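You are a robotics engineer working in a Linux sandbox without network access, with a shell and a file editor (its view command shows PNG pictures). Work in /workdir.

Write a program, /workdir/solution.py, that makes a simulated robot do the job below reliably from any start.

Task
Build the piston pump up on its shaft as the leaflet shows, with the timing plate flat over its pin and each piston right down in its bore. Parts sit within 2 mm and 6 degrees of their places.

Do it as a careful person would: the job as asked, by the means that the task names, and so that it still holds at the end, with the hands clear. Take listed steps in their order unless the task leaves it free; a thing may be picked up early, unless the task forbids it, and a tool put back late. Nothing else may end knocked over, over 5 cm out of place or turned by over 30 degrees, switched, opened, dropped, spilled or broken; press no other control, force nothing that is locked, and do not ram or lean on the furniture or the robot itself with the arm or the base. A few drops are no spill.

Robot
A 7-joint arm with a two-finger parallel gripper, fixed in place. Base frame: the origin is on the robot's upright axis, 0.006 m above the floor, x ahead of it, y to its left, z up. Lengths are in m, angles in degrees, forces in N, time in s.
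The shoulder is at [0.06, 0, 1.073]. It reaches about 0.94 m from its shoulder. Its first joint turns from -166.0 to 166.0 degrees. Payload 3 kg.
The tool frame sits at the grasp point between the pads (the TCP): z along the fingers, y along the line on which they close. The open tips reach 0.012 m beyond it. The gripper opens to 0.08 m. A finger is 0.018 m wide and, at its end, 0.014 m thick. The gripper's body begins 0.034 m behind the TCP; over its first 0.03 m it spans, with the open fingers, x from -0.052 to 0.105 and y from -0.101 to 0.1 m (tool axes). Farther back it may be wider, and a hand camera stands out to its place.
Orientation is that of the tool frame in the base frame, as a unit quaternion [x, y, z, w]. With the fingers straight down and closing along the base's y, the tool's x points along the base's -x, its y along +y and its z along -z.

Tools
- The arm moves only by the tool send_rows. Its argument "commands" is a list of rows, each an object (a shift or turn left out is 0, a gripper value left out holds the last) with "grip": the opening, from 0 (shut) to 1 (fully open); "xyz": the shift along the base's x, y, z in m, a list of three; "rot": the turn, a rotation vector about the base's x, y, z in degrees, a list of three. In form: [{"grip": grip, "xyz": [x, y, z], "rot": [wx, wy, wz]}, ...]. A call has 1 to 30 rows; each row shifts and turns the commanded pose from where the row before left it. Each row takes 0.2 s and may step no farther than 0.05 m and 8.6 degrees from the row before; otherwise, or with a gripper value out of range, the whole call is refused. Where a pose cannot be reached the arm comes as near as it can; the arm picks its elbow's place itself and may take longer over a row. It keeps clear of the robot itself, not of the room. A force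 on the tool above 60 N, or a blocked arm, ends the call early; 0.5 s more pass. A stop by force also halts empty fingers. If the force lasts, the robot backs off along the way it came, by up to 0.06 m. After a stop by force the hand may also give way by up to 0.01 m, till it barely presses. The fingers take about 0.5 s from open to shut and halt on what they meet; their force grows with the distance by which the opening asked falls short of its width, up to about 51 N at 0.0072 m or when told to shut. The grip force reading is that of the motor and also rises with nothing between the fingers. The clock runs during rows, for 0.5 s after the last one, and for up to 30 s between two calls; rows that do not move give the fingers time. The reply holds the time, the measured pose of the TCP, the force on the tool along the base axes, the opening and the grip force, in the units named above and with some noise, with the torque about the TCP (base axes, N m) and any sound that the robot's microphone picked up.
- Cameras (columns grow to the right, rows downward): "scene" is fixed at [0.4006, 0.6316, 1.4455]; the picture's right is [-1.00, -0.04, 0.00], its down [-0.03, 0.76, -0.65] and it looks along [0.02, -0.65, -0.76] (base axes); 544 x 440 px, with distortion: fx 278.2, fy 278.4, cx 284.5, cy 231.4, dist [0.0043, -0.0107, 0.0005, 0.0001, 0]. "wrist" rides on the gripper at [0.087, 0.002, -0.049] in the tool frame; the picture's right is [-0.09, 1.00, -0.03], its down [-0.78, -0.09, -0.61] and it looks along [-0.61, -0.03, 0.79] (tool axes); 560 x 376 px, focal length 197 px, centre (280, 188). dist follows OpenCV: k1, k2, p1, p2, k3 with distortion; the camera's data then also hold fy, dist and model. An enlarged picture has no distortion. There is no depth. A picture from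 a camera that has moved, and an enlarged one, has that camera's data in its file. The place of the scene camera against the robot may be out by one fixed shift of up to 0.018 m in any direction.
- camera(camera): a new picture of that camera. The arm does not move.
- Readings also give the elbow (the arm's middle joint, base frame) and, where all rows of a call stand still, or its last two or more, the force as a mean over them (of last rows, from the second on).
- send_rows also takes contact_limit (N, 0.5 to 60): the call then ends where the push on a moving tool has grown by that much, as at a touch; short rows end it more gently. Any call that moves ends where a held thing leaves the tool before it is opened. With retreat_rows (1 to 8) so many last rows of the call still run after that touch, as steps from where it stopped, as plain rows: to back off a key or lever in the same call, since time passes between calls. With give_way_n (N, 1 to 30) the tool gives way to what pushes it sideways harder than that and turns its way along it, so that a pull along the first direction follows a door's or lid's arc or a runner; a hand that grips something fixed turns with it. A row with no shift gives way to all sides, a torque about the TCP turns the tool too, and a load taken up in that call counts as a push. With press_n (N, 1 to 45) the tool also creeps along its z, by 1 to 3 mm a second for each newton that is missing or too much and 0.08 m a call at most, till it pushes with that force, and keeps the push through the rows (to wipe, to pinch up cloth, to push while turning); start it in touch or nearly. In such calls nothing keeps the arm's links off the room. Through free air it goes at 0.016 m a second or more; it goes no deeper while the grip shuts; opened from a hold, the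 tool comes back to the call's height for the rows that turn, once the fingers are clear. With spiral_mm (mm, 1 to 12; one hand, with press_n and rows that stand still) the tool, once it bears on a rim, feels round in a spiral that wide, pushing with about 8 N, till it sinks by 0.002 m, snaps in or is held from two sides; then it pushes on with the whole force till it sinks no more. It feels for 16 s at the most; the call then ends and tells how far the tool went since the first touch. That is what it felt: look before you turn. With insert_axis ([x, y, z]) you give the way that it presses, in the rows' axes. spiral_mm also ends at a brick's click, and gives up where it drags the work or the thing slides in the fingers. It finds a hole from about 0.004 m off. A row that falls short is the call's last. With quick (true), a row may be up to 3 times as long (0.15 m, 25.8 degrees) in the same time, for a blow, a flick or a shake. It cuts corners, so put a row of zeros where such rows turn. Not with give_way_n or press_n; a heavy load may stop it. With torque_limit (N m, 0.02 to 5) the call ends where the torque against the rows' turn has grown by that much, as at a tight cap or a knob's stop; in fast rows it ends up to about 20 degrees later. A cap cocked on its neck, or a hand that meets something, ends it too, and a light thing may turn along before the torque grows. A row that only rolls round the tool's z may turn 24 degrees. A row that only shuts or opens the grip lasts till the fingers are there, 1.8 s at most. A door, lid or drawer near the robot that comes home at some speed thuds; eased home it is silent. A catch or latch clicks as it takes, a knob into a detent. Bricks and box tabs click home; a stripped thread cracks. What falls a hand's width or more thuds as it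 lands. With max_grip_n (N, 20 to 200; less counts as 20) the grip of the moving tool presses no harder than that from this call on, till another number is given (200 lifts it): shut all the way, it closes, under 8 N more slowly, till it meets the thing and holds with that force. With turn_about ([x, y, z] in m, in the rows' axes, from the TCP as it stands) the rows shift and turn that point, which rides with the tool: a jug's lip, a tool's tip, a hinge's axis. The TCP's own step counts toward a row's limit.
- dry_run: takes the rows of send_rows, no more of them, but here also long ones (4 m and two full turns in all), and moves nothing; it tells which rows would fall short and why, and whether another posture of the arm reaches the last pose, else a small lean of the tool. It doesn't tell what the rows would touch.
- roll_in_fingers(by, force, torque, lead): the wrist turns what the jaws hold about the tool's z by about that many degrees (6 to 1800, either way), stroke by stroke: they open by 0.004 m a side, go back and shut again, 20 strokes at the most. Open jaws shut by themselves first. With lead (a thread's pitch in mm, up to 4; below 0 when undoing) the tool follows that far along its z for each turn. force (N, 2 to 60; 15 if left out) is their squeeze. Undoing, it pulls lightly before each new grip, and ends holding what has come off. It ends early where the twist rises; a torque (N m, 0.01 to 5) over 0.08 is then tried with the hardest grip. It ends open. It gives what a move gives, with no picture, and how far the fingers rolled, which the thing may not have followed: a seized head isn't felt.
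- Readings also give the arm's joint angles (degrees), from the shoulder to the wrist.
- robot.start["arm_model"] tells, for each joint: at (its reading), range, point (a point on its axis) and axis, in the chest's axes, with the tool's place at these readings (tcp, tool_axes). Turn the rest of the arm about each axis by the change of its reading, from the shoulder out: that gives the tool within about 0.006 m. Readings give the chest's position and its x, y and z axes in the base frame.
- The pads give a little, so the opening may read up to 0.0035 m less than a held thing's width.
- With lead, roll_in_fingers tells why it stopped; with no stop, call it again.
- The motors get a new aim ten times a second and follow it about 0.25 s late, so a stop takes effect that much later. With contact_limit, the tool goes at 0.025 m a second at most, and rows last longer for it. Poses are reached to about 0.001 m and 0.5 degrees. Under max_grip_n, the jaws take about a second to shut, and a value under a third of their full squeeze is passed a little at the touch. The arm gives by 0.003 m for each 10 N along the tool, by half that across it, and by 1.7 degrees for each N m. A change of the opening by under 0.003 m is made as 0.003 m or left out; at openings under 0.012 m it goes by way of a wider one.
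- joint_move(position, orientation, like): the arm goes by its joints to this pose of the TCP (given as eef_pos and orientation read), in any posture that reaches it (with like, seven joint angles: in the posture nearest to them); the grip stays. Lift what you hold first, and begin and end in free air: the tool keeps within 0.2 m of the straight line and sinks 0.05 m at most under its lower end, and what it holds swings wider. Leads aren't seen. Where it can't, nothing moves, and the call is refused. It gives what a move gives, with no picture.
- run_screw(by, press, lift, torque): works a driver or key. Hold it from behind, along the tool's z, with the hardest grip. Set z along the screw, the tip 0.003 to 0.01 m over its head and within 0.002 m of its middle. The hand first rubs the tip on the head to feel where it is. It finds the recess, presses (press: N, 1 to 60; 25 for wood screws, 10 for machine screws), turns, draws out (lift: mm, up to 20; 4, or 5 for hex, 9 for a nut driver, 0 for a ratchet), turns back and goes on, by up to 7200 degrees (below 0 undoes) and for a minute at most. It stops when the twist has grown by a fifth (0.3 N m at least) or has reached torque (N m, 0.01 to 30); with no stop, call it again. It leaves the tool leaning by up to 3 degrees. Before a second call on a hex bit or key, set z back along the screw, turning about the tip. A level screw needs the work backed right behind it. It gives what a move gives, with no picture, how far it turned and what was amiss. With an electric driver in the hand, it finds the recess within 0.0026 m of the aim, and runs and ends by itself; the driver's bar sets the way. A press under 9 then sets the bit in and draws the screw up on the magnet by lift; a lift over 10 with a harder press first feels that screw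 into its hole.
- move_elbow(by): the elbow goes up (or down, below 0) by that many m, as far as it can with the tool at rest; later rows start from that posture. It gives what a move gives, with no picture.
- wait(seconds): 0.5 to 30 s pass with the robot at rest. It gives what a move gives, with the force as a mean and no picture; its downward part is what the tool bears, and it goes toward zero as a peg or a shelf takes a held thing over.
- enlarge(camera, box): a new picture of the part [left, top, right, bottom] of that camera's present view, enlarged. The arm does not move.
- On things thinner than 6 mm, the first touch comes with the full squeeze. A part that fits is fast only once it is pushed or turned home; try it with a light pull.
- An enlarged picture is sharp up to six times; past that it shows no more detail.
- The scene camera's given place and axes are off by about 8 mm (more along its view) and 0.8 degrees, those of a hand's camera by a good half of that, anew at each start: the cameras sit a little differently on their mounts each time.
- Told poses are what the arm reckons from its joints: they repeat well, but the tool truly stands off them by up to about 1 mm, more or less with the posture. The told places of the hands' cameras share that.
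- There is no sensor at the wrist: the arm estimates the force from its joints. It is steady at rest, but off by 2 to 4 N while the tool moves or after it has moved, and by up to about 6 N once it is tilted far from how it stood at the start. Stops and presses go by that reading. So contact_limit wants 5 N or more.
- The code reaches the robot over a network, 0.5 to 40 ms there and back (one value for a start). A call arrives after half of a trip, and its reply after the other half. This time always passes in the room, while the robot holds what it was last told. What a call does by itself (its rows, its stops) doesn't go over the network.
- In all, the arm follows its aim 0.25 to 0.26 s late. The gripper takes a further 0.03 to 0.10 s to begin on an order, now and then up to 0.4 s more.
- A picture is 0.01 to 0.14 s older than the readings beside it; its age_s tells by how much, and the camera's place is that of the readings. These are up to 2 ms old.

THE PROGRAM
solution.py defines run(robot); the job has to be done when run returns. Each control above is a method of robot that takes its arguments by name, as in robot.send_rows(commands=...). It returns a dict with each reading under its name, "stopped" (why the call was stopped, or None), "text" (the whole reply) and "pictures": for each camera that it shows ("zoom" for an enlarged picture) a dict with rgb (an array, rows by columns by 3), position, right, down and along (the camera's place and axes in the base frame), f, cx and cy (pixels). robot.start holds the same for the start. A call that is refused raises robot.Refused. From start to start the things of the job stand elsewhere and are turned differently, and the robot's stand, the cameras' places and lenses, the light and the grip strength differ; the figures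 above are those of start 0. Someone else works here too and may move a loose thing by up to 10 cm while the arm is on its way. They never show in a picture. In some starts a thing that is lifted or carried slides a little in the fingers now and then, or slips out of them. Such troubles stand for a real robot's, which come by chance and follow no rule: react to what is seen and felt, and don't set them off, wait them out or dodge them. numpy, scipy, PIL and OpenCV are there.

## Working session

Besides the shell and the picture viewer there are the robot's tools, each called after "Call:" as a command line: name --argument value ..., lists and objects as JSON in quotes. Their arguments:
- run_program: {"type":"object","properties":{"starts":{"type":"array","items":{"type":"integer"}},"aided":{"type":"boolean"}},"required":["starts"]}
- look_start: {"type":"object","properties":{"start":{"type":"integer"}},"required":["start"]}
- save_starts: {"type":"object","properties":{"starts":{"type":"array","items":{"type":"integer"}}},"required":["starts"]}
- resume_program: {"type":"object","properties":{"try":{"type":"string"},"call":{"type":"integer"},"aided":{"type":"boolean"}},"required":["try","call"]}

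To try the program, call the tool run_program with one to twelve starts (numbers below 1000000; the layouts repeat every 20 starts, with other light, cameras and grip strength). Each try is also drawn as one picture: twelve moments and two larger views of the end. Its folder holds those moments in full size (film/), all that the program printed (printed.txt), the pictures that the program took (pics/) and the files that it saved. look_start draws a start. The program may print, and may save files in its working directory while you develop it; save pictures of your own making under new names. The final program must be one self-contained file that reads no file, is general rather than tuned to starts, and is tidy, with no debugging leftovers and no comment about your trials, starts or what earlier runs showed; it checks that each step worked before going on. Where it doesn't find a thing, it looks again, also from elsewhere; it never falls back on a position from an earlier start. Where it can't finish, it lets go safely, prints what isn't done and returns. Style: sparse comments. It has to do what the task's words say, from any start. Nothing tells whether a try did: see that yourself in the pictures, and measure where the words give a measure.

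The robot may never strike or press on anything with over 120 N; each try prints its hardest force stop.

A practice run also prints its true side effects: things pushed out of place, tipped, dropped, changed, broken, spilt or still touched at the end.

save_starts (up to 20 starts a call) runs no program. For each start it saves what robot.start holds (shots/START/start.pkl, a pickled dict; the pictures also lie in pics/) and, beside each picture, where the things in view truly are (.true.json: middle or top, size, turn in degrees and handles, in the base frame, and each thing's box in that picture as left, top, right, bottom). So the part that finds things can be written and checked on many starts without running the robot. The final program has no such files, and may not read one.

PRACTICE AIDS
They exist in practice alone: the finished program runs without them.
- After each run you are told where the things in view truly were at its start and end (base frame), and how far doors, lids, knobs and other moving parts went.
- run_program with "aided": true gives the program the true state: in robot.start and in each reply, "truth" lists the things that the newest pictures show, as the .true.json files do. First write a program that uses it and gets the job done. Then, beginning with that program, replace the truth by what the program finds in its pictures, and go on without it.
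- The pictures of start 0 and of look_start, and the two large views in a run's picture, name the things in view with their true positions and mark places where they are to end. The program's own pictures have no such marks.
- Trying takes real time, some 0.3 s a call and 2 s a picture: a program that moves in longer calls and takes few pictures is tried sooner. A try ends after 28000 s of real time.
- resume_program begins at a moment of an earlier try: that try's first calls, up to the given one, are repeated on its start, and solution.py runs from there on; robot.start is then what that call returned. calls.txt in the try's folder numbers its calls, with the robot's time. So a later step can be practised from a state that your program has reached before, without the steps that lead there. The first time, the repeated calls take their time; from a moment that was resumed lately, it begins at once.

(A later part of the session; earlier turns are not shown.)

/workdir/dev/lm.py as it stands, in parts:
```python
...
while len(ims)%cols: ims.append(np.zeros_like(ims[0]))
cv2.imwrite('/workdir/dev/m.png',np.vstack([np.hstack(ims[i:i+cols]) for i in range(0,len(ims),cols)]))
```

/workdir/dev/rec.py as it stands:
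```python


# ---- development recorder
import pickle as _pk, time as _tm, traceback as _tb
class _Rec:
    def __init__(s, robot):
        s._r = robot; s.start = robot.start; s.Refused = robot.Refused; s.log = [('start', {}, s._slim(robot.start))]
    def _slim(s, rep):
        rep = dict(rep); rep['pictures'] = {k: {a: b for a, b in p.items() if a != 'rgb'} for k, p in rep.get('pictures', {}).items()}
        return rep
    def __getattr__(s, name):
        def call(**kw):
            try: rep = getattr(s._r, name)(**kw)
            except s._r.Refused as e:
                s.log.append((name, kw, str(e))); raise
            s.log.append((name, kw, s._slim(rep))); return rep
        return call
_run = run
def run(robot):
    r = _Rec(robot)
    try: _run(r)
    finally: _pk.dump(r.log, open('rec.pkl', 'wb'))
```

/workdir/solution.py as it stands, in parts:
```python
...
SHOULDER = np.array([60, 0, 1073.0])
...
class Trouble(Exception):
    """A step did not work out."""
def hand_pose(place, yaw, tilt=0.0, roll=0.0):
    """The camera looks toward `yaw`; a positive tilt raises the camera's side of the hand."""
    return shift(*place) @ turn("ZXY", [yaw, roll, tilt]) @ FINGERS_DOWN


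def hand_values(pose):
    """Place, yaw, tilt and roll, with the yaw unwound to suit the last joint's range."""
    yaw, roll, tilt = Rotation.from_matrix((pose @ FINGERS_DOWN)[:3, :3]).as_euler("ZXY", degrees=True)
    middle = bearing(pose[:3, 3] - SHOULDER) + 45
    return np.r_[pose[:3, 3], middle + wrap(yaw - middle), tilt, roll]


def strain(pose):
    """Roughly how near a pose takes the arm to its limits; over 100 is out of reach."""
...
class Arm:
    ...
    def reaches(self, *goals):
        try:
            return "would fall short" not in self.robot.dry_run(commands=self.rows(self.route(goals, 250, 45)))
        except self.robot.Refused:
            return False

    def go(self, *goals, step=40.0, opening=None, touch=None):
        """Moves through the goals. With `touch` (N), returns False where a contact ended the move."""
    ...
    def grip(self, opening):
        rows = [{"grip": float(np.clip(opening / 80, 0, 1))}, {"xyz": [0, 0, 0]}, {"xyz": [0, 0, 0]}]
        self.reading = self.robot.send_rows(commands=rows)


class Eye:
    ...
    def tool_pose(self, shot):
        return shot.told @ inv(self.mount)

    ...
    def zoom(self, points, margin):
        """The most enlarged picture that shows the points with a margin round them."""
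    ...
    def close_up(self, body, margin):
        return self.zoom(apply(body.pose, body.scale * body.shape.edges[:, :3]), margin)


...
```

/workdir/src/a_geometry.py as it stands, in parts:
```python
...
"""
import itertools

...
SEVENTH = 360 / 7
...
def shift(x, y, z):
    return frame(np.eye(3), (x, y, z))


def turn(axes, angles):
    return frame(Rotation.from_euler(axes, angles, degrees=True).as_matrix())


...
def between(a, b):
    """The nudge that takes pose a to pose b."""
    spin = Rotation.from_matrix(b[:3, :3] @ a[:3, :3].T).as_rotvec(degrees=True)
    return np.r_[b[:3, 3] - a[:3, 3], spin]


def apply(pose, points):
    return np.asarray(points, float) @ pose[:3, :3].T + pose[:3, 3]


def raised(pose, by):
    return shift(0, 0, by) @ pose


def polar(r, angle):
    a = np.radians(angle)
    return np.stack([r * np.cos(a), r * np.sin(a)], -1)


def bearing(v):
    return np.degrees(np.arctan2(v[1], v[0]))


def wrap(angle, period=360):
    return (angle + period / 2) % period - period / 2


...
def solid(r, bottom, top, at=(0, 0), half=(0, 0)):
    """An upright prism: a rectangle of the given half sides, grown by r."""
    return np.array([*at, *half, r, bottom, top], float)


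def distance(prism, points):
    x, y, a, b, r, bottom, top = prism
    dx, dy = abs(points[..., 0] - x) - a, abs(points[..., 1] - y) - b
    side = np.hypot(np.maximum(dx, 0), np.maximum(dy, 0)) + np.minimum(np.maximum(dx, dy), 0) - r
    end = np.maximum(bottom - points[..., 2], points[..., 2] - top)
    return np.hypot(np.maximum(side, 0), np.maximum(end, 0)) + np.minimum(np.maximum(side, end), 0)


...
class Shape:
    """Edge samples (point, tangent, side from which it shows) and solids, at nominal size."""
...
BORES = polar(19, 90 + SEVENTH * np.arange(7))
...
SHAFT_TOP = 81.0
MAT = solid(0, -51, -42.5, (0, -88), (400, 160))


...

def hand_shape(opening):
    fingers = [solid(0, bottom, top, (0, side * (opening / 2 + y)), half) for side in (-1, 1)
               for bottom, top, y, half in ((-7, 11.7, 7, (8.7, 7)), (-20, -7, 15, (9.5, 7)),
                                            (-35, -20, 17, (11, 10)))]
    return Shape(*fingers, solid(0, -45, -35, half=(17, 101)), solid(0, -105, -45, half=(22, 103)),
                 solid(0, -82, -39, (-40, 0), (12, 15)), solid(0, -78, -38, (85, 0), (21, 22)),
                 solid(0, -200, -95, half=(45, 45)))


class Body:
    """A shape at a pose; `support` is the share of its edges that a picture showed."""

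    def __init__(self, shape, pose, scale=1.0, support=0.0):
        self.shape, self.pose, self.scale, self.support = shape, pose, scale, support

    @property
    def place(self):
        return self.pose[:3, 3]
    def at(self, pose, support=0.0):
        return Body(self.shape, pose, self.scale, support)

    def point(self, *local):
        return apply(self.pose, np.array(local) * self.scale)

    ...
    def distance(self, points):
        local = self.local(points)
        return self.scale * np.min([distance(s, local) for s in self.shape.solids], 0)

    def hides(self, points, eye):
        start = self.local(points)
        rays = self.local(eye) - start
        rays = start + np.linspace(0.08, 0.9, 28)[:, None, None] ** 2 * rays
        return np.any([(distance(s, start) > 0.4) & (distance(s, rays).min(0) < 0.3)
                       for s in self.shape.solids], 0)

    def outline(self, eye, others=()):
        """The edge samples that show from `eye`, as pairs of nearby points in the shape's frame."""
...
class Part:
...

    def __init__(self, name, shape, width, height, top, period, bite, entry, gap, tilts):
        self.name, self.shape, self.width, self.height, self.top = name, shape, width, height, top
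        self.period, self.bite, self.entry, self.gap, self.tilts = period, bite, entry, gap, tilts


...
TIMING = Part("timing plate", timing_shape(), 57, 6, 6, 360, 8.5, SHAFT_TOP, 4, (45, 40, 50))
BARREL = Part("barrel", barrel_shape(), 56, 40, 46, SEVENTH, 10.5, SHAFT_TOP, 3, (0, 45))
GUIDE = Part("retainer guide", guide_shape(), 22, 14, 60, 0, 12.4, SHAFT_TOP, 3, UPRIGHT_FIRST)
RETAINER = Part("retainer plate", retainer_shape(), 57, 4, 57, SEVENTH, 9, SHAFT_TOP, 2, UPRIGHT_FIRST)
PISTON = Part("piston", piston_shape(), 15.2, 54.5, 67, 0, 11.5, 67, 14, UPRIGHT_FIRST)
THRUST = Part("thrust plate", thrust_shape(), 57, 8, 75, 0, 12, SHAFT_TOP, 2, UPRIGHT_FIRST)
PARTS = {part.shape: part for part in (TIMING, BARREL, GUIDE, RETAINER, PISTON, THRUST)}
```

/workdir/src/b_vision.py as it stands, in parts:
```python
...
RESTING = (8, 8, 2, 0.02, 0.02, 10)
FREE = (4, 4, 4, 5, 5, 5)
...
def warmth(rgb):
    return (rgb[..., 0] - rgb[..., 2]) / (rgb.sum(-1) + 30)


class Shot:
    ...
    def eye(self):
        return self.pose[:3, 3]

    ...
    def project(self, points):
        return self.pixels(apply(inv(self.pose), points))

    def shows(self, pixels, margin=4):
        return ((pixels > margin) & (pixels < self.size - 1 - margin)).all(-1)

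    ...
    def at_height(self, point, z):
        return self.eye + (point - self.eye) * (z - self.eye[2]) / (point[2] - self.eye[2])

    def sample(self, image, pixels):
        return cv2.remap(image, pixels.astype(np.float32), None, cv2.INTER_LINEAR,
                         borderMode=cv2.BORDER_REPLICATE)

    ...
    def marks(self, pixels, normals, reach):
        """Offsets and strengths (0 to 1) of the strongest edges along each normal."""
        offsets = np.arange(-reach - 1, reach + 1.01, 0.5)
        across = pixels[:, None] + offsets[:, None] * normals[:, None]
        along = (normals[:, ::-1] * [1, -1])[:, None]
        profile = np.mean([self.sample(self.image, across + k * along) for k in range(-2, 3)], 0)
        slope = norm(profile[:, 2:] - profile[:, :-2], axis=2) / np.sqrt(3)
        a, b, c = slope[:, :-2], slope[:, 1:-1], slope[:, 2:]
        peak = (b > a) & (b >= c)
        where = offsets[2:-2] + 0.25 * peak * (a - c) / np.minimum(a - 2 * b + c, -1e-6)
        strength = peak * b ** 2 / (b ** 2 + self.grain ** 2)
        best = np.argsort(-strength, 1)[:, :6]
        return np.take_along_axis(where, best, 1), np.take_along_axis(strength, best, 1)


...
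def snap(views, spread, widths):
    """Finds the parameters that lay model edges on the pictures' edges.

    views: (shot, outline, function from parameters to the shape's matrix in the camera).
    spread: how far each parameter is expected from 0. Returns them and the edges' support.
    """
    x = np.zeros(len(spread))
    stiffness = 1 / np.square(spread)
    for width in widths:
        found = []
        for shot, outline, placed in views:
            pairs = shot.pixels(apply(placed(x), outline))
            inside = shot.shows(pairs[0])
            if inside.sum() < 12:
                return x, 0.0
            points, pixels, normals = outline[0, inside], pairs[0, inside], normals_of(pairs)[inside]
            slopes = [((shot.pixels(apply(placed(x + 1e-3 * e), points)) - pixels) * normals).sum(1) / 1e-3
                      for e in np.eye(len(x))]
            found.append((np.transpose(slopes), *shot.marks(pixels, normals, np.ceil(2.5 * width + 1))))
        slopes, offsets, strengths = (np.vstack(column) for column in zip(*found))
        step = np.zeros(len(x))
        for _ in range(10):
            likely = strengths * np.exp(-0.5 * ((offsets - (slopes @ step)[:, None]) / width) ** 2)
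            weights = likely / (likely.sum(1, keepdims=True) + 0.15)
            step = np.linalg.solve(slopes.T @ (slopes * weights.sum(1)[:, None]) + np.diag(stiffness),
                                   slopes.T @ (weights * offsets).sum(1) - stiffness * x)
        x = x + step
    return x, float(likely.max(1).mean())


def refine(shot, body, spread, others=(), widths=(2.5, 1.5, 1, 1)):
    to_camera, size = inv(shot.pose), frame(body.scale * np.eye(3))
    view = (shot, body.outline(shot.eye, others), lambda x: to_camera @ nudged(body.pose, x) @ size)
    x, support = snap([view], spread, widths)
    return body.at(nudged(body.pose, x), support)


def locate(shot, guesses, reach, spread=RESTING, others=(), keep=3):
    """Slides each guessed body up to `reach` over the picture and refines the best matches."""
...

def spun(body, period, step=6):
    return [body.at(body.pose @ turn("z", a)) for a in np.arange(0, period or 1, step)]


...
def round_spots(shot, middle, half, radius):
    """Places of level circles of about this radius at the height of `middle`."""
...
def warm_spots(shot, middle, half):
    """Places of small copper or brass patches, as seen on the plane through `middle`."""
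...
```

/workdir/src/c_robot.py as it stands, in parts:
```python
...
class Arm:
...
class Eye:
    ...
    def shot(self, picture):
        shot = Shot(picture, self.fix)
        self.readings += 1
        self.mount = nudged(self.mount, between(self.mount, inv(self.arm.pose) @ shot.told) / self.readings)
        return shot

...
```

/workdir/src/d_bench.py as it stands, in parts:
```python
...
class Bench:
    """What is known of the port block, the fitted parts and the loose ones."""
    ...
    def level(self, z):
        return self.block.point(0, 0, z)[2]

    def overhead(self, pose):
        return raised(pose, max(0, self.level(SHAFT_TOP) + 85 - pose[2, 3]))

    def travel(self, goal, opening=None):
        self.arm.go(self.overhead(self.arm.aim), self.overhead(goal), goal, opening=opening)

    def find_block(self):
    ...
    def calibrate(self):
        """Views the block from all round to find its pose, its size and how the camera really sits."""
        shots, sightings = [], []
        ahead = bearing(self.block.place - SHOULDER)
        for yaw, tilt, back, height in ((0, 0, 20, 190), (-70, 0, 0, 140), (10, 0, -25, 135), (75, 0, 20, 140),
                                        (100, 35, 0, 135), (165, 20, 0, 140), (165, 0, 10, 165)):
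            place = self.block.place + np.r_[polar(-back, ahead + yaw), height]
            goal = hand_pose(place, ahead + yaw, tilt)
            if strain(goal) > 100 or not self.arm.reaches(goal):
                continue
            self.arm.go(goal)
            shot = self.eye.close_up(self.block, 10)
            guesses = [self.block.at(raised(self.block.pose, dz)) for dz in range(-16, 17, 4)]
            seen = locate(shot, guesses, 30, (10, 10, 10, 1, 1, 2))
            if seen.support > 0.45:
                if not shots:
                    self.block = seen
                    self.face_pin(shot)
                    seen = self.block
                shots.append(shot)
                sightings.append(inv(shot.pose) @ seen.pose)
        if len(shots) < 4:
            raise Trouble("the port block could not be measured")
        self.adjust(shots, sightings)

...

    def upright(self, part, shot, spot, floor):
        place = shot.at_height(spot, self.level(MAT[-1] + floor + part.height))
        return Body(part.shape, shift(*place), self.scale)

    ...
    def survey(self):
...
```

Call:
run_program --starts '[0,9]' --aided true

```text
start 0: the program ran to its end; ended at 43 s after 36 calls; force stops 0; side effects: none; picture: runs/007_start0/film.png
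truly, at the start (base frame, m): timing plate middle [0.578, 0.42, 0.753], turned -11.0 degrees; piston barrel middle [0.396, 0.44, 0.761], turned -86.0 degrees; retainer guide middle [0.352, 0.391, 0.749], turned 32.0 degrees; retainer plate middle [0.516, 0.495, 0.752], turned -40.0 degrees; thrust plate middle [0.843, 0.007, 0.753], turned -51.0 degrees; slipper piston middle [0.717, 0.171, 0.768], turned -141.0 degrees; slipper piston middle [0.788, 0.172, 0.768], turned -51.0 degrees; slipper piston middle [0.792, 0.136, 0.768], turned -75.0 degrees; slipper piston middle [0.837, 0.07, 0.768], turned 5.0 degrees; slipper piston middle [0.682, 0.123, 0.768], turned -31.0 degrees; slipper piston middle [0.73, 0.076, 0.768], turned -59.0 degrees; slipper piston middle [0.787, 0.055, 0.768], turned -122.0 degrees
truly, at the end (base frame, m): timing plate middle [0.578, 0.42, 0.753], turned -11.0 degrees; piston barrel middle [0.396, 0.44, 0.761], turned -86.0 degrees; retainer guide middle [0.352, 0.391, 0.749], turned 32.0 degrees; retainer plate middle [0.516, 0.495, 0.752], turned -40.0 degrees; thrust plate middle [0.843, 0.007, 0.753], turned -51.0 degrees; slipper piston middle [0.717, 0.171, 0.768], turned -141.0 degrees; slipper piston middle [0.788, 0.172, 0.768], turned -51.0 degrees; slipper piston middle [0.792, 0.136, 0.768], turned -75.0 degrees; slipper piston middle [0.837, 0.07, 0.768], turned 5.0 degrees; slipper piston middle [0.682, 0.123, 0.768], turned -31.0 degrees; slipper piston middle [0.787, 0.055, 0.768], turned -122.0 degrees; port block middle [0.697, 0.318, 0.801], turned -51.0 degrees; piston pump board middle [0.631, 0.264, 0.748], turned -51.0 degrees
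found [705.61 317.42 791.56] 0.94
block [696.87 318.98 782.49] -50.82 0.9685 [ 6.73 -7.96  1.39  0.39 -0.28  0.65]

start 9: the program ran to its end; ended at 42 s after 36 calls; force stops 0; side effects: none; picture: runs/007_start9/film.png
truly, at the start (base frame, m): timing plate middle [0.607, 0.429, 0.754], turned -9.0 degrees; piston barrel middle [0.433, 0.476, 0.763], turned -33.0 degrees; retainer guide middle [0.622, 0.242, 0.75], turned -115.0 degrees; retainer plate middle [0.542, 0.505, 0.753], turned -38.0 degrees; thrust plate middle [0.886, -0.001, 0.755], turned -54.0 degrees; slipper piston middle [0.799, 0.212, 0.77], turned -49.0 degrees; slipper piston middle [0.829, 0.178, 0.77], turned -49.0 degrees; slipper piston middle [0.859, 0.143, 0.77], turned -49.0 degrees; slipper piston middle [0.889, 0.064, 0.77], turned -146.0 degrees; slipper piston middle [0.741, 0.112, 0.77], turned -146.0 degrees; slipper piston middle [0.771, 0.077, 0.77], turned -12.0 degrees; slipper piston middle [0.812, 0.007, 0.77], turned -154.0 degrees
truly, at the end (base frame, m): timing plate middle [0.607, 0.429, 0.754], turned -9.0 degrees; piston barrel middle [0.433, 0.476, 0.763], turned -33.0 degrees; retainer guide middle [0.622, 0.242, 0.75], turned -115.0 degrees; retainer plate middle [0.542, 0.505, 0.753], turned -38.0 degrees; slipper piston middle [0.799, 0.212, 0.77], turned -49.0 degrees; slipper piston middle [0.829, 0.178, 0.77], turned -49.0 degrees; slipper piston middle [0.859, 0.143, 0.77], turned -49.0 degrees; slipper piston middle [0.741, 0.112, 0.77], turned -146.0 degrees; port block middle [0.732, 0.326, 0.805], turned -49.0 degrees; piston pump board middle [0.665, 0.269, 0.749], turned -49.0 degrees; leaflet middle [0.871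, 0.491, 0.868], turned -53.0 degrees
found [720.84 313.6  795.52] 0.94
block [731.84 325.99 785.12] -49.53 0.9976 [ 5.39  2.31 -0.8  -0.05  0.02 -0.01]
```

```bash
cd /workdir && cat > dev/replay.py <<'EOF'
import pickle, glob, json, sys, os, time
for _f in sorted(glob.glob('/workdir/src/*.py')): exec(compile(open(_f).read(), _f, 'exec'))
np.set_printoptions(precision=2, suppress=True, linewidth=200)
NAMES={'timing plate':'timing plate','piston barrel':'barrel','retainer guide':'retainer guide','retainer plate':'retainer plate','slipper piston':'piston','thrust plate':'thrust plate'}
def load(run):
    log = pickle.load(open(f'{run}/rec.pkl', 'rb'))
    return log
def picture(run, log, i):
    for k, p in log[i][2]['pictures'].items():
        if k != 'scene': return dict(p, rgb=cv2.imread(f'{run}/pics/{i:03d}_{k}.png')[:, :, ::-1].copy())
class Replay:
    class Refused(Exception): pass
    def __init__(s, run):
        s.run = run; s.log = load(run); s.i = 0; s.start = s._rep(0)
    def _rep(s, i):
        rep = s.log[i][2]
        if isinstance(rep, str): raise s.Refused(rep)
        rep = dict(rep); rep['pictures'] = {k: dict(p, rgb=cv2.imread(f'{s.run}/pics/{i:03d}_{k}.png')[:, :, ::-1].copy()) for k, p in rep['pictures'].items()}
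        return rep
    def __getattr__(s, name):
        def call(**kw):
            s.i += 1
            assert s.log[s.i][0] == name, (s.i, name, s.log[s.i][0])
            return s._rep(s.i)
        return call
def overlay(shot, bodies, others=(), k=1.0, text=''):
    im = cv2.resize(shot.rgb.astype(np.uint8)[:, :, ::-1], None, fx=k, fy=k, interpolation=cv2.INTER_CUBIC if k > 1 else cv2.INTER_AREA)
    for b in bodies:
        for u in shot.project(apply(b.pose, b.scale * b.outline(shot.eye, others)[0])):
            if shot.shows(u): cv2.circle(im, tuple(np.round(((u + .5) * k - .5) * 8).astype(int)), 5, (0, 0, 255), -1, cv2.LINE_AA, 3)
    im = im[::-1, ::-1].copy(); cv2.putText(im, text, (3, 12), 0, 0.42, (0, 255, 255), 1)
    return im
def sheet(ims, cols, out='/workdir/dev/m.png'):
    ims = list(ims)
    while len(ims) % cols: ims.append(0 * ims[0])
    cv2.imwrite(out, np.vstack([np.hstack(ims[i:i + cols]) for i in range(0, len(ims), cols)]))
def nearest_true(body, truth):
    part = PARTS[body.shape]; c = body.point(0, 0, -part.height / 2)
    ts = [t for t in truth if NAMES.get(t['name']) == part.name]
    if not ts: return None
    t = min(ts, key=lambda t: norm(1000 * np.array(t['centre']) - c))
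    return c - 1000 * np.array(t['centre'])
EOF
cat > dev/r1.py <<'EOF'
exec(open('/workdir/dev/replay.py').read())
for run in sys.argv[1:]:
    robot=Replay(run); arm = Arm(robot); eye = Eye(robot, arm); b = Bench(arm, eye)
    t=time.time(); b.find_block(); print(time.time()-t); b.calibrate(); print(time.time()-t)
    ims=[]; det=b.detect
    def detect(shot,*a):
        f=det(shot,*a); ims.append(overlay(shot,[x for x in f if x.support>0.6],k=0.7)); return f
    b.detect=detect
    b.survey(); print(time.time()-t)
    for part in PARTS.values():
        L=[(x.support,nearest_true(x,robot.start['truth'])) for x in b.loose if x.shape is part.shape]
        print(part.name,'good',[round(s,2) for s,e in L if norm(e)<5],'err',np.max([abs(e) for s,e in L if norm(e)<5]+[np.zeros(3)],0),'bad',sorted([round(s,2) for s,e in L if norm(e)>=5])[::-1][:8])
    sheet(ims,4)
EOF
python3 dev/r1.py runs/007_start0 runs/007_start9
```

```text
0.6764242649078369[ WARN:0@1.162] global loadsave.cpp:275 findDecoder imread_('runs/007_start0/pics/006_zoom.png'): can't open/read file: check file path/integrity
Traceback (most recent call last):
  File "/workdir/dev/r1.py", line 4, in <module>
    t=time.time(); b.find_block(); print(time.time()-t); b.calibrate(); print(time.time()-t)
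                                                         ~~~~~~~~~~~^^
  File "/workdir/src/d_bench.py", line 55, in calibrate
    shot = self.eye.close_up(self.block, 10)
  File "/workdir/src/c_robot.py", line 127, in close_up
    return self.zoom(apply(body.pose, body.scale * body.shape.edges[:, :3]), margin)
           ~~~~~~~~~^^^^^^^^^^^^^^^^^^^^^^^^^^^^^^^^^^^^^^^^^^^^^^^^^^^^^^^^^^^^^^^^
  File "/workdir/src/c_robot.py", line 124, in zoom
    return self.shot(self.robot.enlarge(camera="wrist", box=box)["pictures"]["zoom"])
                     ~~~~~~~~~~~~~~~~~~^^^^^^^^^^^^^^^^^^^^^^^^^
  File "<string>", line 24, in call
  File "<string>", line 18, in _rep
TypeError: 'NoneType' object is not subscriptable
```

View /workdir/dev/m.png

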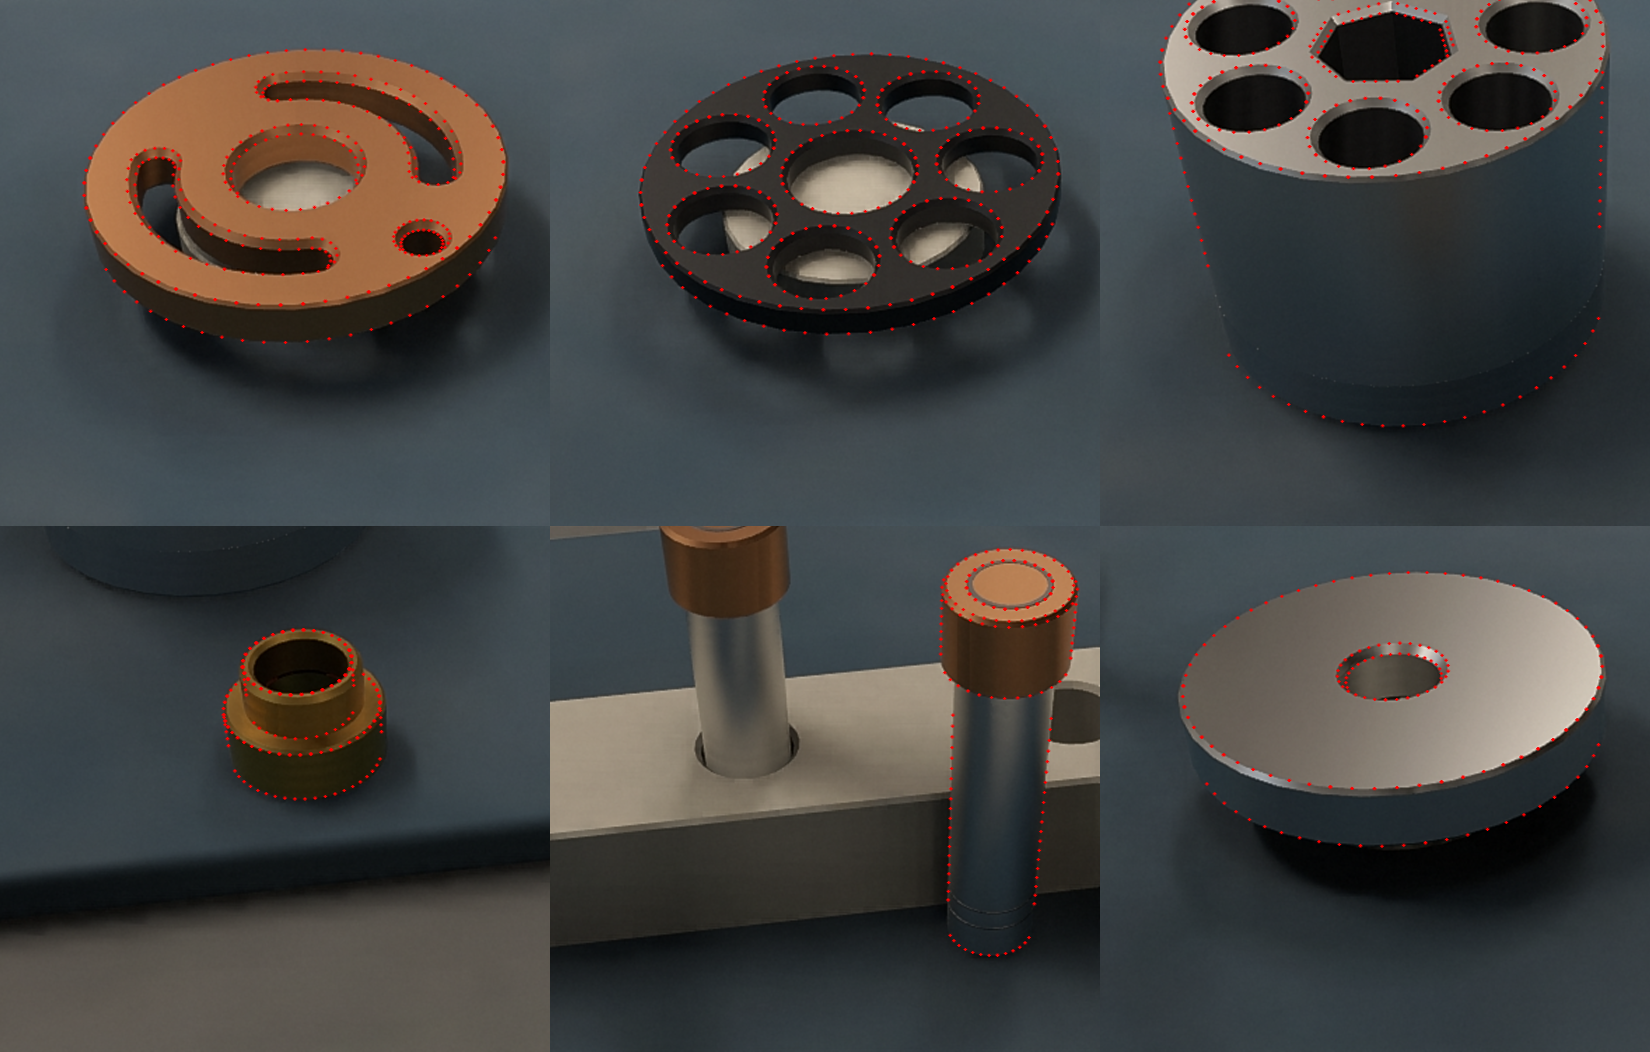

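```bash
cd /workdir && ls runs/007_start0/pics | grep png | tr '\n' ' '; head -12 runs/007_start0/calls.txt | tr '\n' ';'
```

```text
000_scene.png 000_wrist.png 002_wrist.png 003_zoom.png 007_zoom.png 010_zoom.png 014_zoom.png 017_zoom.png 021_zoom.png 024_zoom.png 027_zoom.png 030_zoom.png 031_zoom.png 033_zoom.png 035_zoom.png 037_zoom.png 038_zoom.png 041_zoom.png 042_zoom.png 1 2.1 s send_rows;2 2.1 s camera;3 2.2 s enlarge;4 2.7 s dry_run;5 5.3 s send_rows;6 5.3 s enlarge;7 5.4 s dry_run;8 8.4 s send_rows;9 8.4 s enlarge;10 8.5 s dry_run;11 11.7 s send_rows;12 11.7 s enlarge;
```

```bash
cd /workdir && python3 - <<'EOF'
s=open('dev/replay.py').read()
s=s.replace("""    return log
def picture""","""    files = iter(sorted(glob.glob(f'{run}/pics/*.png'), key=lambda f: (int(os.path.basename(f).split('_')[0]), f)))
    for _, _, rep in log:
        if isinstance(rep, dict):
            for k in sorted(rep['pictures']):
                rep['pictures'][k]['file'] = f = next(files); assert f.endswith(k + '.png'), (f, k)
    return log
def picture""")
s=s.replace("cv2.imread(f'{run}/pics/{i:03d}_{k}.png')","cv2.imread(p['file'])").replace("cv2.imread(f'{s.run}/pics/{i:03d}_{k}.png')","cv2.imread(p['file'])")
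open('dev/replay.py','w').write(s)
EOF
python3 dev/r1.py runs/007_start0 runs/007_start9
```

```text
0.6453166007995605
1.803969383239746
12.420803308486938
timing plate good [0.87, 0.88, 0.8, 0.8, 0.82, 0.83, 0.81, 0.8] err [2.67 2.39 4.01] bad [0.72, 0.72, 0.71, 0.67, 0.66, 0.57, 0.56, 0.56]
barrel good [0.0, 0.88] err [0.71 2.21 0.3 ] bad [0.78, 0.77, 0.48, 0.47, 0.45, 0.43, 0.42, 0.39]
retainer guide good [0.86, 0.83] err [0.56 2.08 1.06] bad [0.71, 0.7, 0.68, 0.68, 0.66, 0.64, 0.64, 0.63]
retainer plate good [0.85, 0.8, 0.8, 0.83, 0.84] err [2.47 2.44 3.98] bad [0.84, 0.56, 0.53, 0.52, 0.51, 0.51, 0.49, 0.49]
piston good [0.8, 0.83, 0.87, 0.89, 0.88, 0.75, 0.84, 0.86, 0.88, 0.89, 0.76, 0.73, 0.84, 0.91, 0.85, 0.73, 0.84, 0.89] err [2.7  3.35 2.01] bad [0.78, 0.73, 0.67, 0.67, 0.56, 0.56, 0.56, 0.55]
thrust plate good [0.84, 0.85, 0.79, 0.79, 0.87] err [1.43 1.26 1.06] bad [0.86, 0.76, 0.76, 0.76, 0.75, 0.72, 0.69, 0.69]
0.5178046226501465
1.7522690296173096
11.041578769683838
timing plate good [0.81, 0.81, 0.85, 0.85] err [1.45 1.04 1.4 ] bad [0.68, 0.67, 0.67, 0.63, 0.6, 0.58, 0.57, 0.56]
barrel good [0.82, 0.89, 0.0] err [0.61 1.26 0.92] bad [0.78, 0.48, 0.45, 0.43, 0.4, 0.39, 0.39, 0.38]
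retainer guide good [0.86, 0.87] err [0.91 0.63 0.75] bad [0.72, 0.69, 0.68, 0.67, 0.66, 0.65, 0.65, 0.63]
retainer plate good [0.81, 0.84, 0.84] err [0.76 1.08 0.71] bad [0.85, 0.84, 0.71, 0.66, 0.58, 0.53, 0.51, 0.51]
piston good [0.84, 0.84, 0.86, 0.8, 0.79, 0.0, 0.88, 0.0, 0.76, 0.85, 0.8, 0.75, 0.79, 0.82, 0.0, 0.0] err [3.16 2.47 3.35] bad [0.69, 0.67, 0.55, 0.53, 0.5, 0.49, 0.47, 0.45]
thrust plate good [0.84, 0.85, 0.79, 0.79] err [0.61 0.44 0.97] bad [0.69, 0.67, 0.62, 0.62, 0.59, 0.59, 0.57, 0.57]
```

```bash
cd /workdir && python3 - <<'EOF'
import re
def sub(f,a,b):
    s=open(f).read(); assert a in s,(f,a); open(f,'w').write(s.replace(a,b))
f='src/b_vision.py'
sub(f,"""        profile = np.mean([self.sample(self.image, across + k * along) for k in range(-2, 3)], 0)
        slope = norm(profile[:, 2:] - profile[:, :-2], axis=2) / np.sqrt(3)
""","""        strip = [self.sample(self.image, across + k * along) for k in range(-2, 3)]
        profile = np.mean(strip, 0)
        slope = norm(profile[:, 2:] - profile[:, :-2], axis=2) / np.sqrt(3)
        askew = np.mean(np.square(strip[3] - strip[1]), 2)[:, 2:-2]
""")
sub(f,"(b ** 2 + self.grain ** 2)","(b ** 2 + self.grain ** 2 + 3 * askew)")
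f='src/a_geometry.py'
sub(f,"""def hand_shape(opening):""","""@functools.cache
def hand_shape(opening):""")
sub(f,"import itertools","import functools\nimport itertools")
sub(f,"""class Body:""","""@functools.cache
def hand_points(opening):
    points = []
    for x, y, a, b, _, bottom, top in hand_shape(opening).solids:
        step = 3 if top > -30 else 6 if top > -90 else 15
        ticks = [np.linspace(low, high, int((high - low) / step) + 2)
                 for low, high in ((x - a, x + a), (y - b, y + b), (bottom, top))]
        grid = np.stack(np.meshgrid(*ticks), -1)
        skin = np.ones(grid.shape[:3], bool)
        skin[1:-1, 1:-1, 1:-1] = False
        points.append(grid[skin])
    return np.vstack(points)


class Body:""")
sub(f,"""MAT = solid(0, -51, -42.5, (0, -88), (400, 160))
""","""MAT_TOP = -42.5
MAT = Shape(solid(0, -90, MAT_TOP, (0, -88), (400, 160)), solid(0, -90, MAT_TOP - 8, half=(900, 900)))
LEAFLET_ROOM = Shape(*[solid(0, -90, z, (0, 205 + z / 2), (270, 100)) for z in range(-20, 240, 30)])
""")
sub(f,"""    def __init__(self, name, shape, width, height, top, period, bite, entry, gap, tilts):
        self.name, self.shape, self.width, self.height, self.top = name, shape, width, height, top
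""","""    def __init__(self, name, shape, warm, width, height, top, period, bite, entry, gap, tilts):
        self.name, self.shape, self.warm, self.width, self.height, self.top = name, shape, warm, width, height, top
""")
for n,w in (('timing',True),('barrel',False),('guide',True),('retainer',False),('piston',True),('thrust',False)):
    sub(f,f'", {n}_shape(), ',f'", {n}_shape(), {w}, ')
f='src/d_bench.py'
s=open(f).read()
s=s[:s.index("    def upright(")]
s=s.replace("""        for yaw, tilt, back, height in ((0, 0, 20, 190), (-70, 0, 0, 140), (10, 0, -25, 135), (75, 0, 20, 140),
                                        (100, 35, 0, 135), (165, 20, 0, 140), (165, 0, 10, 165)):
            place = self.block.place + np.r_[polar(-back, ahead + yaw), height]
            goal = hand_pose(place, ahead + yaw, tilt)
""","""        for yaw, tilt, offset in ((0, 0, (-20, 0, 190)), (-70, 0, (0, 0, 135)), (0, 0, (0, -65, 130)),
                                  (0, 0, (0, 65, 130)), (75, 0, (-20, 0, 135)), (100, 40, (0, 0, 130)),
                                  (165, 25, (0, 0, 135)), (165, 0, (-10, 0, 150))):
            goal = hand_pose(self.block.place + apply(turn("z", ahead + yaw), offset), ahead + yaw, tilt)
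""")
s+='''    def resting(self, part, shot, spot, floor):
        place = shot.at_height(spot, self.level(MAT_TOP + floor + part.height))
        return Body(part.shape, shift(*place), self.scale)

    def hand(self, shot):
        return Body(hand_shape(round(self.arm.opening)), self.eye.tool_pose(shot))

    def pump(self):
        return [self.block] + self.fitted

    def detect(self, shot, middle, reach):
        """The loose parts that one picture shows, the surest first."""
        found = []

        def consider(guess, period, slide):
            if norm((guess.place - self.block.place)[:2]) > 40:
                body = locate(shot, spun(guess, period), slide, keep=2)
                if abs(body.place[2] - guess.place[2]) < 9 and looks_right(shot, body):
                    found.append(body)

        for height in (5, 14, 40):
            for spot in round_spots(shot, np.r_[middle[:2], self.level(MAT_TOP + height)], reach, 28 * self.scale):
                for part in (BARREL,) if height > 20 else (TIMING, RETAINER, THRUST):
                    consider(self.resting(part, shot, spot, 8 if height == 14 else 0), part.period, 3)
        for spot in warm_spots(shot, np.r_[middle[:2], self.level(MAT_TOP + 25)], reach):
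            for part in (PISTON, GUIDE):
                consider(self.resting(part, shot, spot, 0), 0, 8)
        kept = []
        for body in sorted(found, key=lambda b: (0.35 - b.support) * np.sqrt(len(b.shape.edges))):
            if not any(norm(shot.at_height(body.place, other.place[2]) - other.place)
                       < 0.5 * max(PARTS[b.shape].width for b in (body, other)) for other in kept):
                kept.append(body)
        return kept

    def scan(self, middle, half):
        """Brings the list of loose parts up to date round `middle`."""
        corners = [middle + self.block.pose[:3, :3] @ [x, y, z]
                   for x in (-half[0], half[0]) for y in (-half[1], half[1]) for z in (0, 55)]
        shot = self.eye.zoom(corners, 0)
        found = self.detect(shot, middle, 1.2 * norm(half))
        screens = found + [self.hand(shot)] + self.pump()
        for old in self.loose:
            if any(norm(old.place - new.place) < 10 for new in found):
                continue
            in_view = shot.shows(shot.project(old.place), 25) and not any(
                body.hides(old.place[None], shot.eye)[0] for body in screens)
            if not in_view or refine(shot, old, RESTING, screens).support > 0.4:
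                found.append(old)
        self.loose = found

    def survey(self, swing=0):
        yaw = bearing(self.block.pose[:, 1]) + swing
        for x in (300, 100, -100, -300):
            self.travel(hand_pose(self.block.point(0.85 * x, -130, 175), yaw, 10))
            for y in (-175, 0):
                self.scan(self.block.point(x, y, MAT_TOP), (135, 110))


'''
open(f,'w').write(s)
sub('src/b_vision.py',"def spun(",'''def looks_right(shot, body, least=0.5):
    """Whether a part's edges and colour are in the picture."""
    part = PARTS[body.shape]
    spots = np.c_[polar(part.width / 2 - 1.5, np.arange(0, 360, 15)), np.full(24, -7 if part is GUIDE else 0)]
    warm = np.median(warmth(shot.sample(shot.rgb, shot.project(apply(body.pose, body.scale * spots))[None])))
    return body.support > least and (warm > 0.1 if part.warm else warm < 0.17)


def spun(''')
EOF
cat > src/e_job.py <<'EOF'
# ---------------------------------------------------------------- the job

SPINS = np.arange(28) * 360 / 28
ORDER = (TIMING, BARREL, GUIDE, RETAINER) + (PISTON,) * 7 + (THRUST,)


def clearance(points, bodies):
    return np.min([body.distance(points) for body in bodies] + [np.full(len(points), 99.0)], 0)


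class Job:
    def __init__(self, robot):
        self.arm = Arm(robot)
        self.eye = Eye(robot, self.arm)
        self.bench = Bench(self.arm, self.eye)
        self.held = None

    def width(self, part):
        return part.width * self.bench.scale

    def seats(self, part):
        """The poses in which the next part may end."""
        block, fitted, scale = self.bench.block, self.bench.fitted, self.bench.scale
        seat = raised(block.pose, part.top * scale)
        if part in (RETAINER, PISTON):
            seat = seat @ turn("z", wrap(bearing(fitted[1].pose[:, 0]) - bearing(seat[:, 0]), SEVENTH))
        if part is not PISTON:
            return [seat]
        bores = [seat @ shift(*scale * at, 0) for at in BORES]
        return [bore for bore in bores if all(norm(bore[:3, 3] - body.place) > 8 for body in fitted)]

    def room(self, pose, opening, most, target=None):
        """How far the hand has to stay over a pose, and what that pose costs."""
        bench, cost = self.bench, strain(pose)
        if cost > 150:
            return 0, np.inf
        points = apply(pose, hand_points(round(opening)))
        fixed = bench.pump() + [Body(MAT, bench.block.pose, bench.scale)]
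        gaps = clearance(points, fixed)
        near, lift = points[gaps < most + 2], 0.0
        while len(near) and lift <= most and (gap := clearance(near + [0, 0, lift], fixed).min()) < 0.9:
            lift += 1.0 - gap
        others = [body for body in bench.loose if body is not target and norm(body.place - pose[:3, 3]) < 220]
        free = clearance(points + [0, 0, lift], others).min()
        if lift > most or free < 2:
            return lift, np.inf
        leaflet = Body(LEAFLET_ROOM, bench.block.pose).distance(points[::3]).min()
        beside = bench.block.distance(points + [0, 0, lift + 12]).min()
        return lift, (cost + lift + 0.5 * max(0, 15 - free) ** 2 + 2 * max(0, 5 - leaflet)
                      + max(0, 8 - beside) ** 2)

    def grasp(self, body, spin, tilt):
        """The hand's pose for taking a part, with the part's axis through the pads' middle."""
        part = PARTS[body.shape]
        corner = 8.7 * abs(polar(1, tilt)).sum()
        place = body.place + [0, 0, corner - part.bite * body.scale]
        return hand_pose(place, spin, tilt) @ shift(0, 0, -3)

    def endings(self, held):
        """The ways to seat a held part, best first: cost, seat, how far over it the hand stops."""
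        part, options = PARTS[held.shape], []
        for seat in self.seats(part):
            spins = np.arange(0, 359, part.period) if part.period else SPINS
            if part is PISTON:
                radial = bearing(seat[:3, 3] - self.bench.block.place) - hand_values(seat @ inv(held.pose))[3]
                spins = radial + np.array([-15, 0, 15, 165, 180, 195])
            for spin in spins:
                end = seat @ turn("z", spin)
                lift, cost = self.room(end @ inv(held.pose), self.width(part) + 3, part.gap)
                options.append((cost, end, lift))
        return sorted((option for option in options if option[0] < np.inf), key=lambda option: option[0])

    def plan(self, body):
        """The best grasp from which the part can also be seated."""
        part, best = PARTS[body.shape], (np.inf, None, None)
        for rank, tilt in enumerate(part.tilts):
            picks = []
            for spin in SPINS:
                pose = self.grasp(body, spin, tilt)
                lift, cost = self.room(pose, self.width(part) + 14, part.bite - 2.5, body)
                picks.append((cost + 4 * rank, raised(pose, lift)))
            for cost, pose in sorted(picks, key=lambda pick: pick[0])[:28 if part is TIMING else 3]:
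                if cost >= best[0]:
                    break
                held = body.at(inv(pose) @ body.pose)
                for more, end, _ in self.endings(held)[:2]:
                    goal = end @ inv(held.pose)
                    way = [self.bench.overhead(pose), pose, self.bench.overhead(pose), self.bench.overhead(goal), goal]
                    if cost + more < best[0] - 1 and self.arm.reaches(*way):
                        best = (cost + more, cost, pose)
            if best[2] is not None and best[1] < 4 * rank + 8:
                break
        if best[2] is None:
            raise Trouble(f"no way to take the {part.name}")
        return best[2]

    def pick(self, part):
        bench, arm = self.bench, self.arm
        for swing in (0, 30):
            if not any(body.shape is part.shape for body in bench.loose):
                bench.survey(swing)
        known = [body for body in bench.loose if body.shape is part.shape]
        if not known:
            raise Trouble(f"the {part.name} was not found")
        body = min(known, key=lambda b: norm(b.place - SHOULDER))
        pose = self.plan(body)
        bench.travel(bench.overhead(pose), opening=80)
        bench.scan(np.r_[body.place[:2], bench.level(MAT_TOP)], (110, 110))
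        known = [other for other in bench.loose if other.shape is part.shape]
        if not known:
            raise Trouble(f"the {part.name} has been moved")
        body = min(known, key=lambda b: norm(b.place - body.place))
        pose = self.plan(body)
        bench.travel(raised(pose, part.bite + 15), opening=max(40, self.width(part) + 14))
        shot = self.eye.close_up(body, 8)
        seen = locate(shot, [body], 8, others=[bench.hand(shot)])
        bench.loose.remove(body)
        if not looks_right(shot, seen, 0.4):
            raise Trouble(f"the {part.name} is no longer where it was")
        pose = shift(*seen.place - body.place) @ pose
        arm.go(raised(pose, part.bite + 6), opening=self.width(part) + 14)
        if not arm.go(pose, step=2, touch=6):
            raise Trouble(f"the hand met something on its way down to the {part.name}")
        arm.go(pose)
        arm.grip(self.width(part) + 3)
        self.held = seen.at(inv(arm.pose) @ seen.pose)
        arm.grip(0)
        if abs(arm.opening + 1.5 - self.width(part)) > 3.5:
            self.held = None
            raise Trouble(f"the fingers missed the {part.name}")
        arm.go(raised(pose, 25), step=6)

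    def look_in_hand(self):
        held = self.held
        shot = self.eye.close_up(held.at(self.arm.pose @ held.pose), 6)
        hand = self.bench.hand(shot)
        seen = locate(shot, [held.at(hand.pose @ held.pose)], 4, FREE, [hand])
        self.held = held.at(inv(hand.pose) @ seen.pose, seen.support)

    def drift(self, shot):
        """How far the pump seems shifted from the arm's present posture."""
        hand = self.bench.hand(shot)
        others = self.bench.fitted + [hand] + ([self.held.at(hand.pose @ self.held.pose)] if self.held else [])
        seen = refine(shot, self.bench.block, (0.5, 0.5, 0.2, 0.001, 0.001, 0.001), others)
        return seen.place - self.bench.block.place if seen.support > 0.4 else np.zeros(3)

    def insert(self, part):
        bench, arm = self.bench, self.arm
        above = (part.entry + part.height - part.top) * bench.scale + 4
        for attempt in range(4):
            _, end, lift = self.endings(self.held)[0]
            if attempt == 0:
                bench.travel(raised(end @ inv(self.held.pose), above + 10))
            self.look_in_hand()
            end = shift(*self.drift(self.eye.close_up(bench.block, 3))) @ end
            goal = end @ inv(self.held.pose)
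            lift, _ = self.room(goal, self.width(part) + 3, part.gap)
            arm.go(raised(goal, above), step=5)
            arm.go(raised(goal, lift + 0.3), step=1.6, touch=10)
            if arm.pose[2, 3] - goal[2, 3] < lift + 1.8:
                arm.go(arm.aim)
                arm.grip(self.width(part) + 6)
                self.held = None
                arm.go(raised(arm.aim, bench.level(SHAFT_TOP) + 35 - arm.aim[2, 3]), step=10)
                return end
            arm.go(raised(goal, above + 5), step=5)
        raise Trouble(f"the {part.name} would not go in")

    def check(self, part, end):
        guess = Body(part.shape, end, self.bench.scale)
        shot = self.eye.close_up(guess, 8)
        seen = locate(shot, [guess], 1, FREE, self.bench.pump() + [self.bench.hand(shot)])
        self.bench.fitted.append(seen)

    def run(self):
        self.bench.find_block()
        self.bench.calibrate()
        self.bench.survey()
        for part in ORDER:
            self.pick(part)
            self.check(part, self.insert(part))
        self.arm.go(self.bench.overhead(self.arm.aim))


def run(robot):
    try:
        Job(robot).run()
    except Trouble as trouble:
        print(trouble)
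EOF
cat > dev/trace.py <<'EOF'


# ---- development trace
np.set_printoptions(precision=2, suppress=True, linewidth=200)
_out = open('trace.txt', 'w')
def _say(*a): print(*a, file=_out, flush=True)
def _trace(cls, name, before, after):
    if not hasattr(cls, name): return
    fn = getattr(cls, name)
    def w(self, *a, **k):
        b = before(self, *a) if before else None
        r = fn(self, *a, **k)
        after(self, b, r, *a)
        return r
    setattr(cls, name, w)
def _n(arm):
    r = arm.robot
    return '#%d' % (r.__dict__['i'] if 'i' in r.__dict__ else len(r.log) - 1)
_trace(Bench, 'calibrate', None, lambda s, b, r: _say('block', s.block.place, round(bearing(s.block.pose[:, 0]), 2), round(s.scale, 4), between(np.eye(4), s.eye.fix)))
_trace(Bench, 'survey', None, lambda s, b, r, *a: _say(_n(s.arm), 'survey', [(PARTS[x.shape].name[-6:] if 'guide' in PARTS[x.shape].name else PARTS[x.shape].name[:4], round(x.support, 2)) for x in s.loose]))
_trace(Job, 'pick', None, lambda s, b, r, *a: _say(_n(s.arm), 'PICKED', PARTS[s.held.shape].name, 'sup %.2f' % s.held.support, 'w %.1f' % s.arm.opening, hand_values(s.arm.aim).round(0)))
_trace(Job, 'look_in_hand', lambda s, *a: s.held, lambda s, b, r, *a: _say(_n(s.arm), '  in hand', between(b.pose, s.held.pose), 'sup %.2f' % s.held.support, 'w %.1f' % s.arm.opening))
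_trace(Job, 'drift', None, lambda s, b, r, *a: _say(_n(s.arm), '  drift', r))
_trace(Job, 'check', None, lambda s, b, r, part, end: _say(_n(s.arm), '  check', between(end, s.bench.fitted[-1].pose), 'sup %.2f' % s.bench.fitted[-1].support))
_go = Arm.go
def _go2(self, *goals, **k):
    try: r = _go(self, *goals, **k)
    except Trouble as e:
        _say(_n(self), '  TROUBLE', e, hand_values(self.pose).round(0), self.reading['text'].split('\n')[-1][:200]); raise
    if k.get('touch'): _say(_n(self), '  down', 'ok' if r else 'TOUCH', between(goals[-1], self.pose)[:3], self.reading['wrist_force'])
    for line in self.reading['text'].split('\n'):
        if 'sound' in line or 'heard' in line: _say(_n(self), '  ', line)
    return r
Arm.go = _go2
EOF
cat > dev/build.sh <<'EOF'
cd /workdir && cat src/*.py dev/trace.py dev/rec.py > solution.py && python3 -c "import ast;ast.parse(open('solution.py').read())"
EOF
sh dev/build.sh; sed -i 's/x.support>0.6/x.support>0.3/' dev/r1.py; echo
```

```text
(no output)
```

Call:
run_program --starts '[0]' --aided true

```text
start 0: the program ran to its end; ended at 242 s after 158 calls; force stops 0; side effects: pp piston4 is still touched; picture: runs/008_start0/film.png
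truly, at the start (base frame, m): timing plate middle [0.578, 0.42, 0.753], turned -11.0 degrees; piston barrel middle [0.396, 0.44, 0.761], turned -86.0 degrees; retainer guide middle [0.352, 0.391, 0.749], turned 32.0 degrees; retainer plate middle [0.516, 0.495, 0.752], turned -40.0 degrees; thrust plate middle [0.843, 0.007, 0.753], turned -51.0 degrees; slipper piston middle [0.717, 0.171, 0.768], turned -141.0 degrees; slipper piston middle [0.788, 0.172, 0.768], turned -51.0 degrees; slipper piston middle [0.792, 0.136, 0.768], turned -75.0 degrees; slipper piston middle [0.837, 0.07, 0.768], turned 5.0 degrees; slipper piston middle [0.682, 0.123, 0.768], turned -31.0 degrees; slipper piston middle [0.73, 0.076, 0.768], turned -59.0 degrees; slipper piston middle [0.787, 0.055, 0.768], turned -122.0 degrees
truly, at the end (base frame, m): timing plate middle [0.697, 0.317, 0.785], turned -50.0 degrees; piston barrel middle [0.697, 0.318, 0.808], turned -103.0 degrees; retainer guide middle [0.697, 0.318, 0.834], turned 4.0 degrees; retainer plate middle [0.697, 0.318, 0.836], turned -51.0 degrees; slipper piston middle [0.698, 0.336, 0.882], turned 9.0 degrees; port block middle [0.697, 0.318, 0.801], turned -51.0 degrees; piston pump board middle [0.631, 0.264, 0.748], turned -51.0 degrees; leaflet middle [0.894, 0.517, 0.867], turned -67.0 degrees
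the piston would not go in
```

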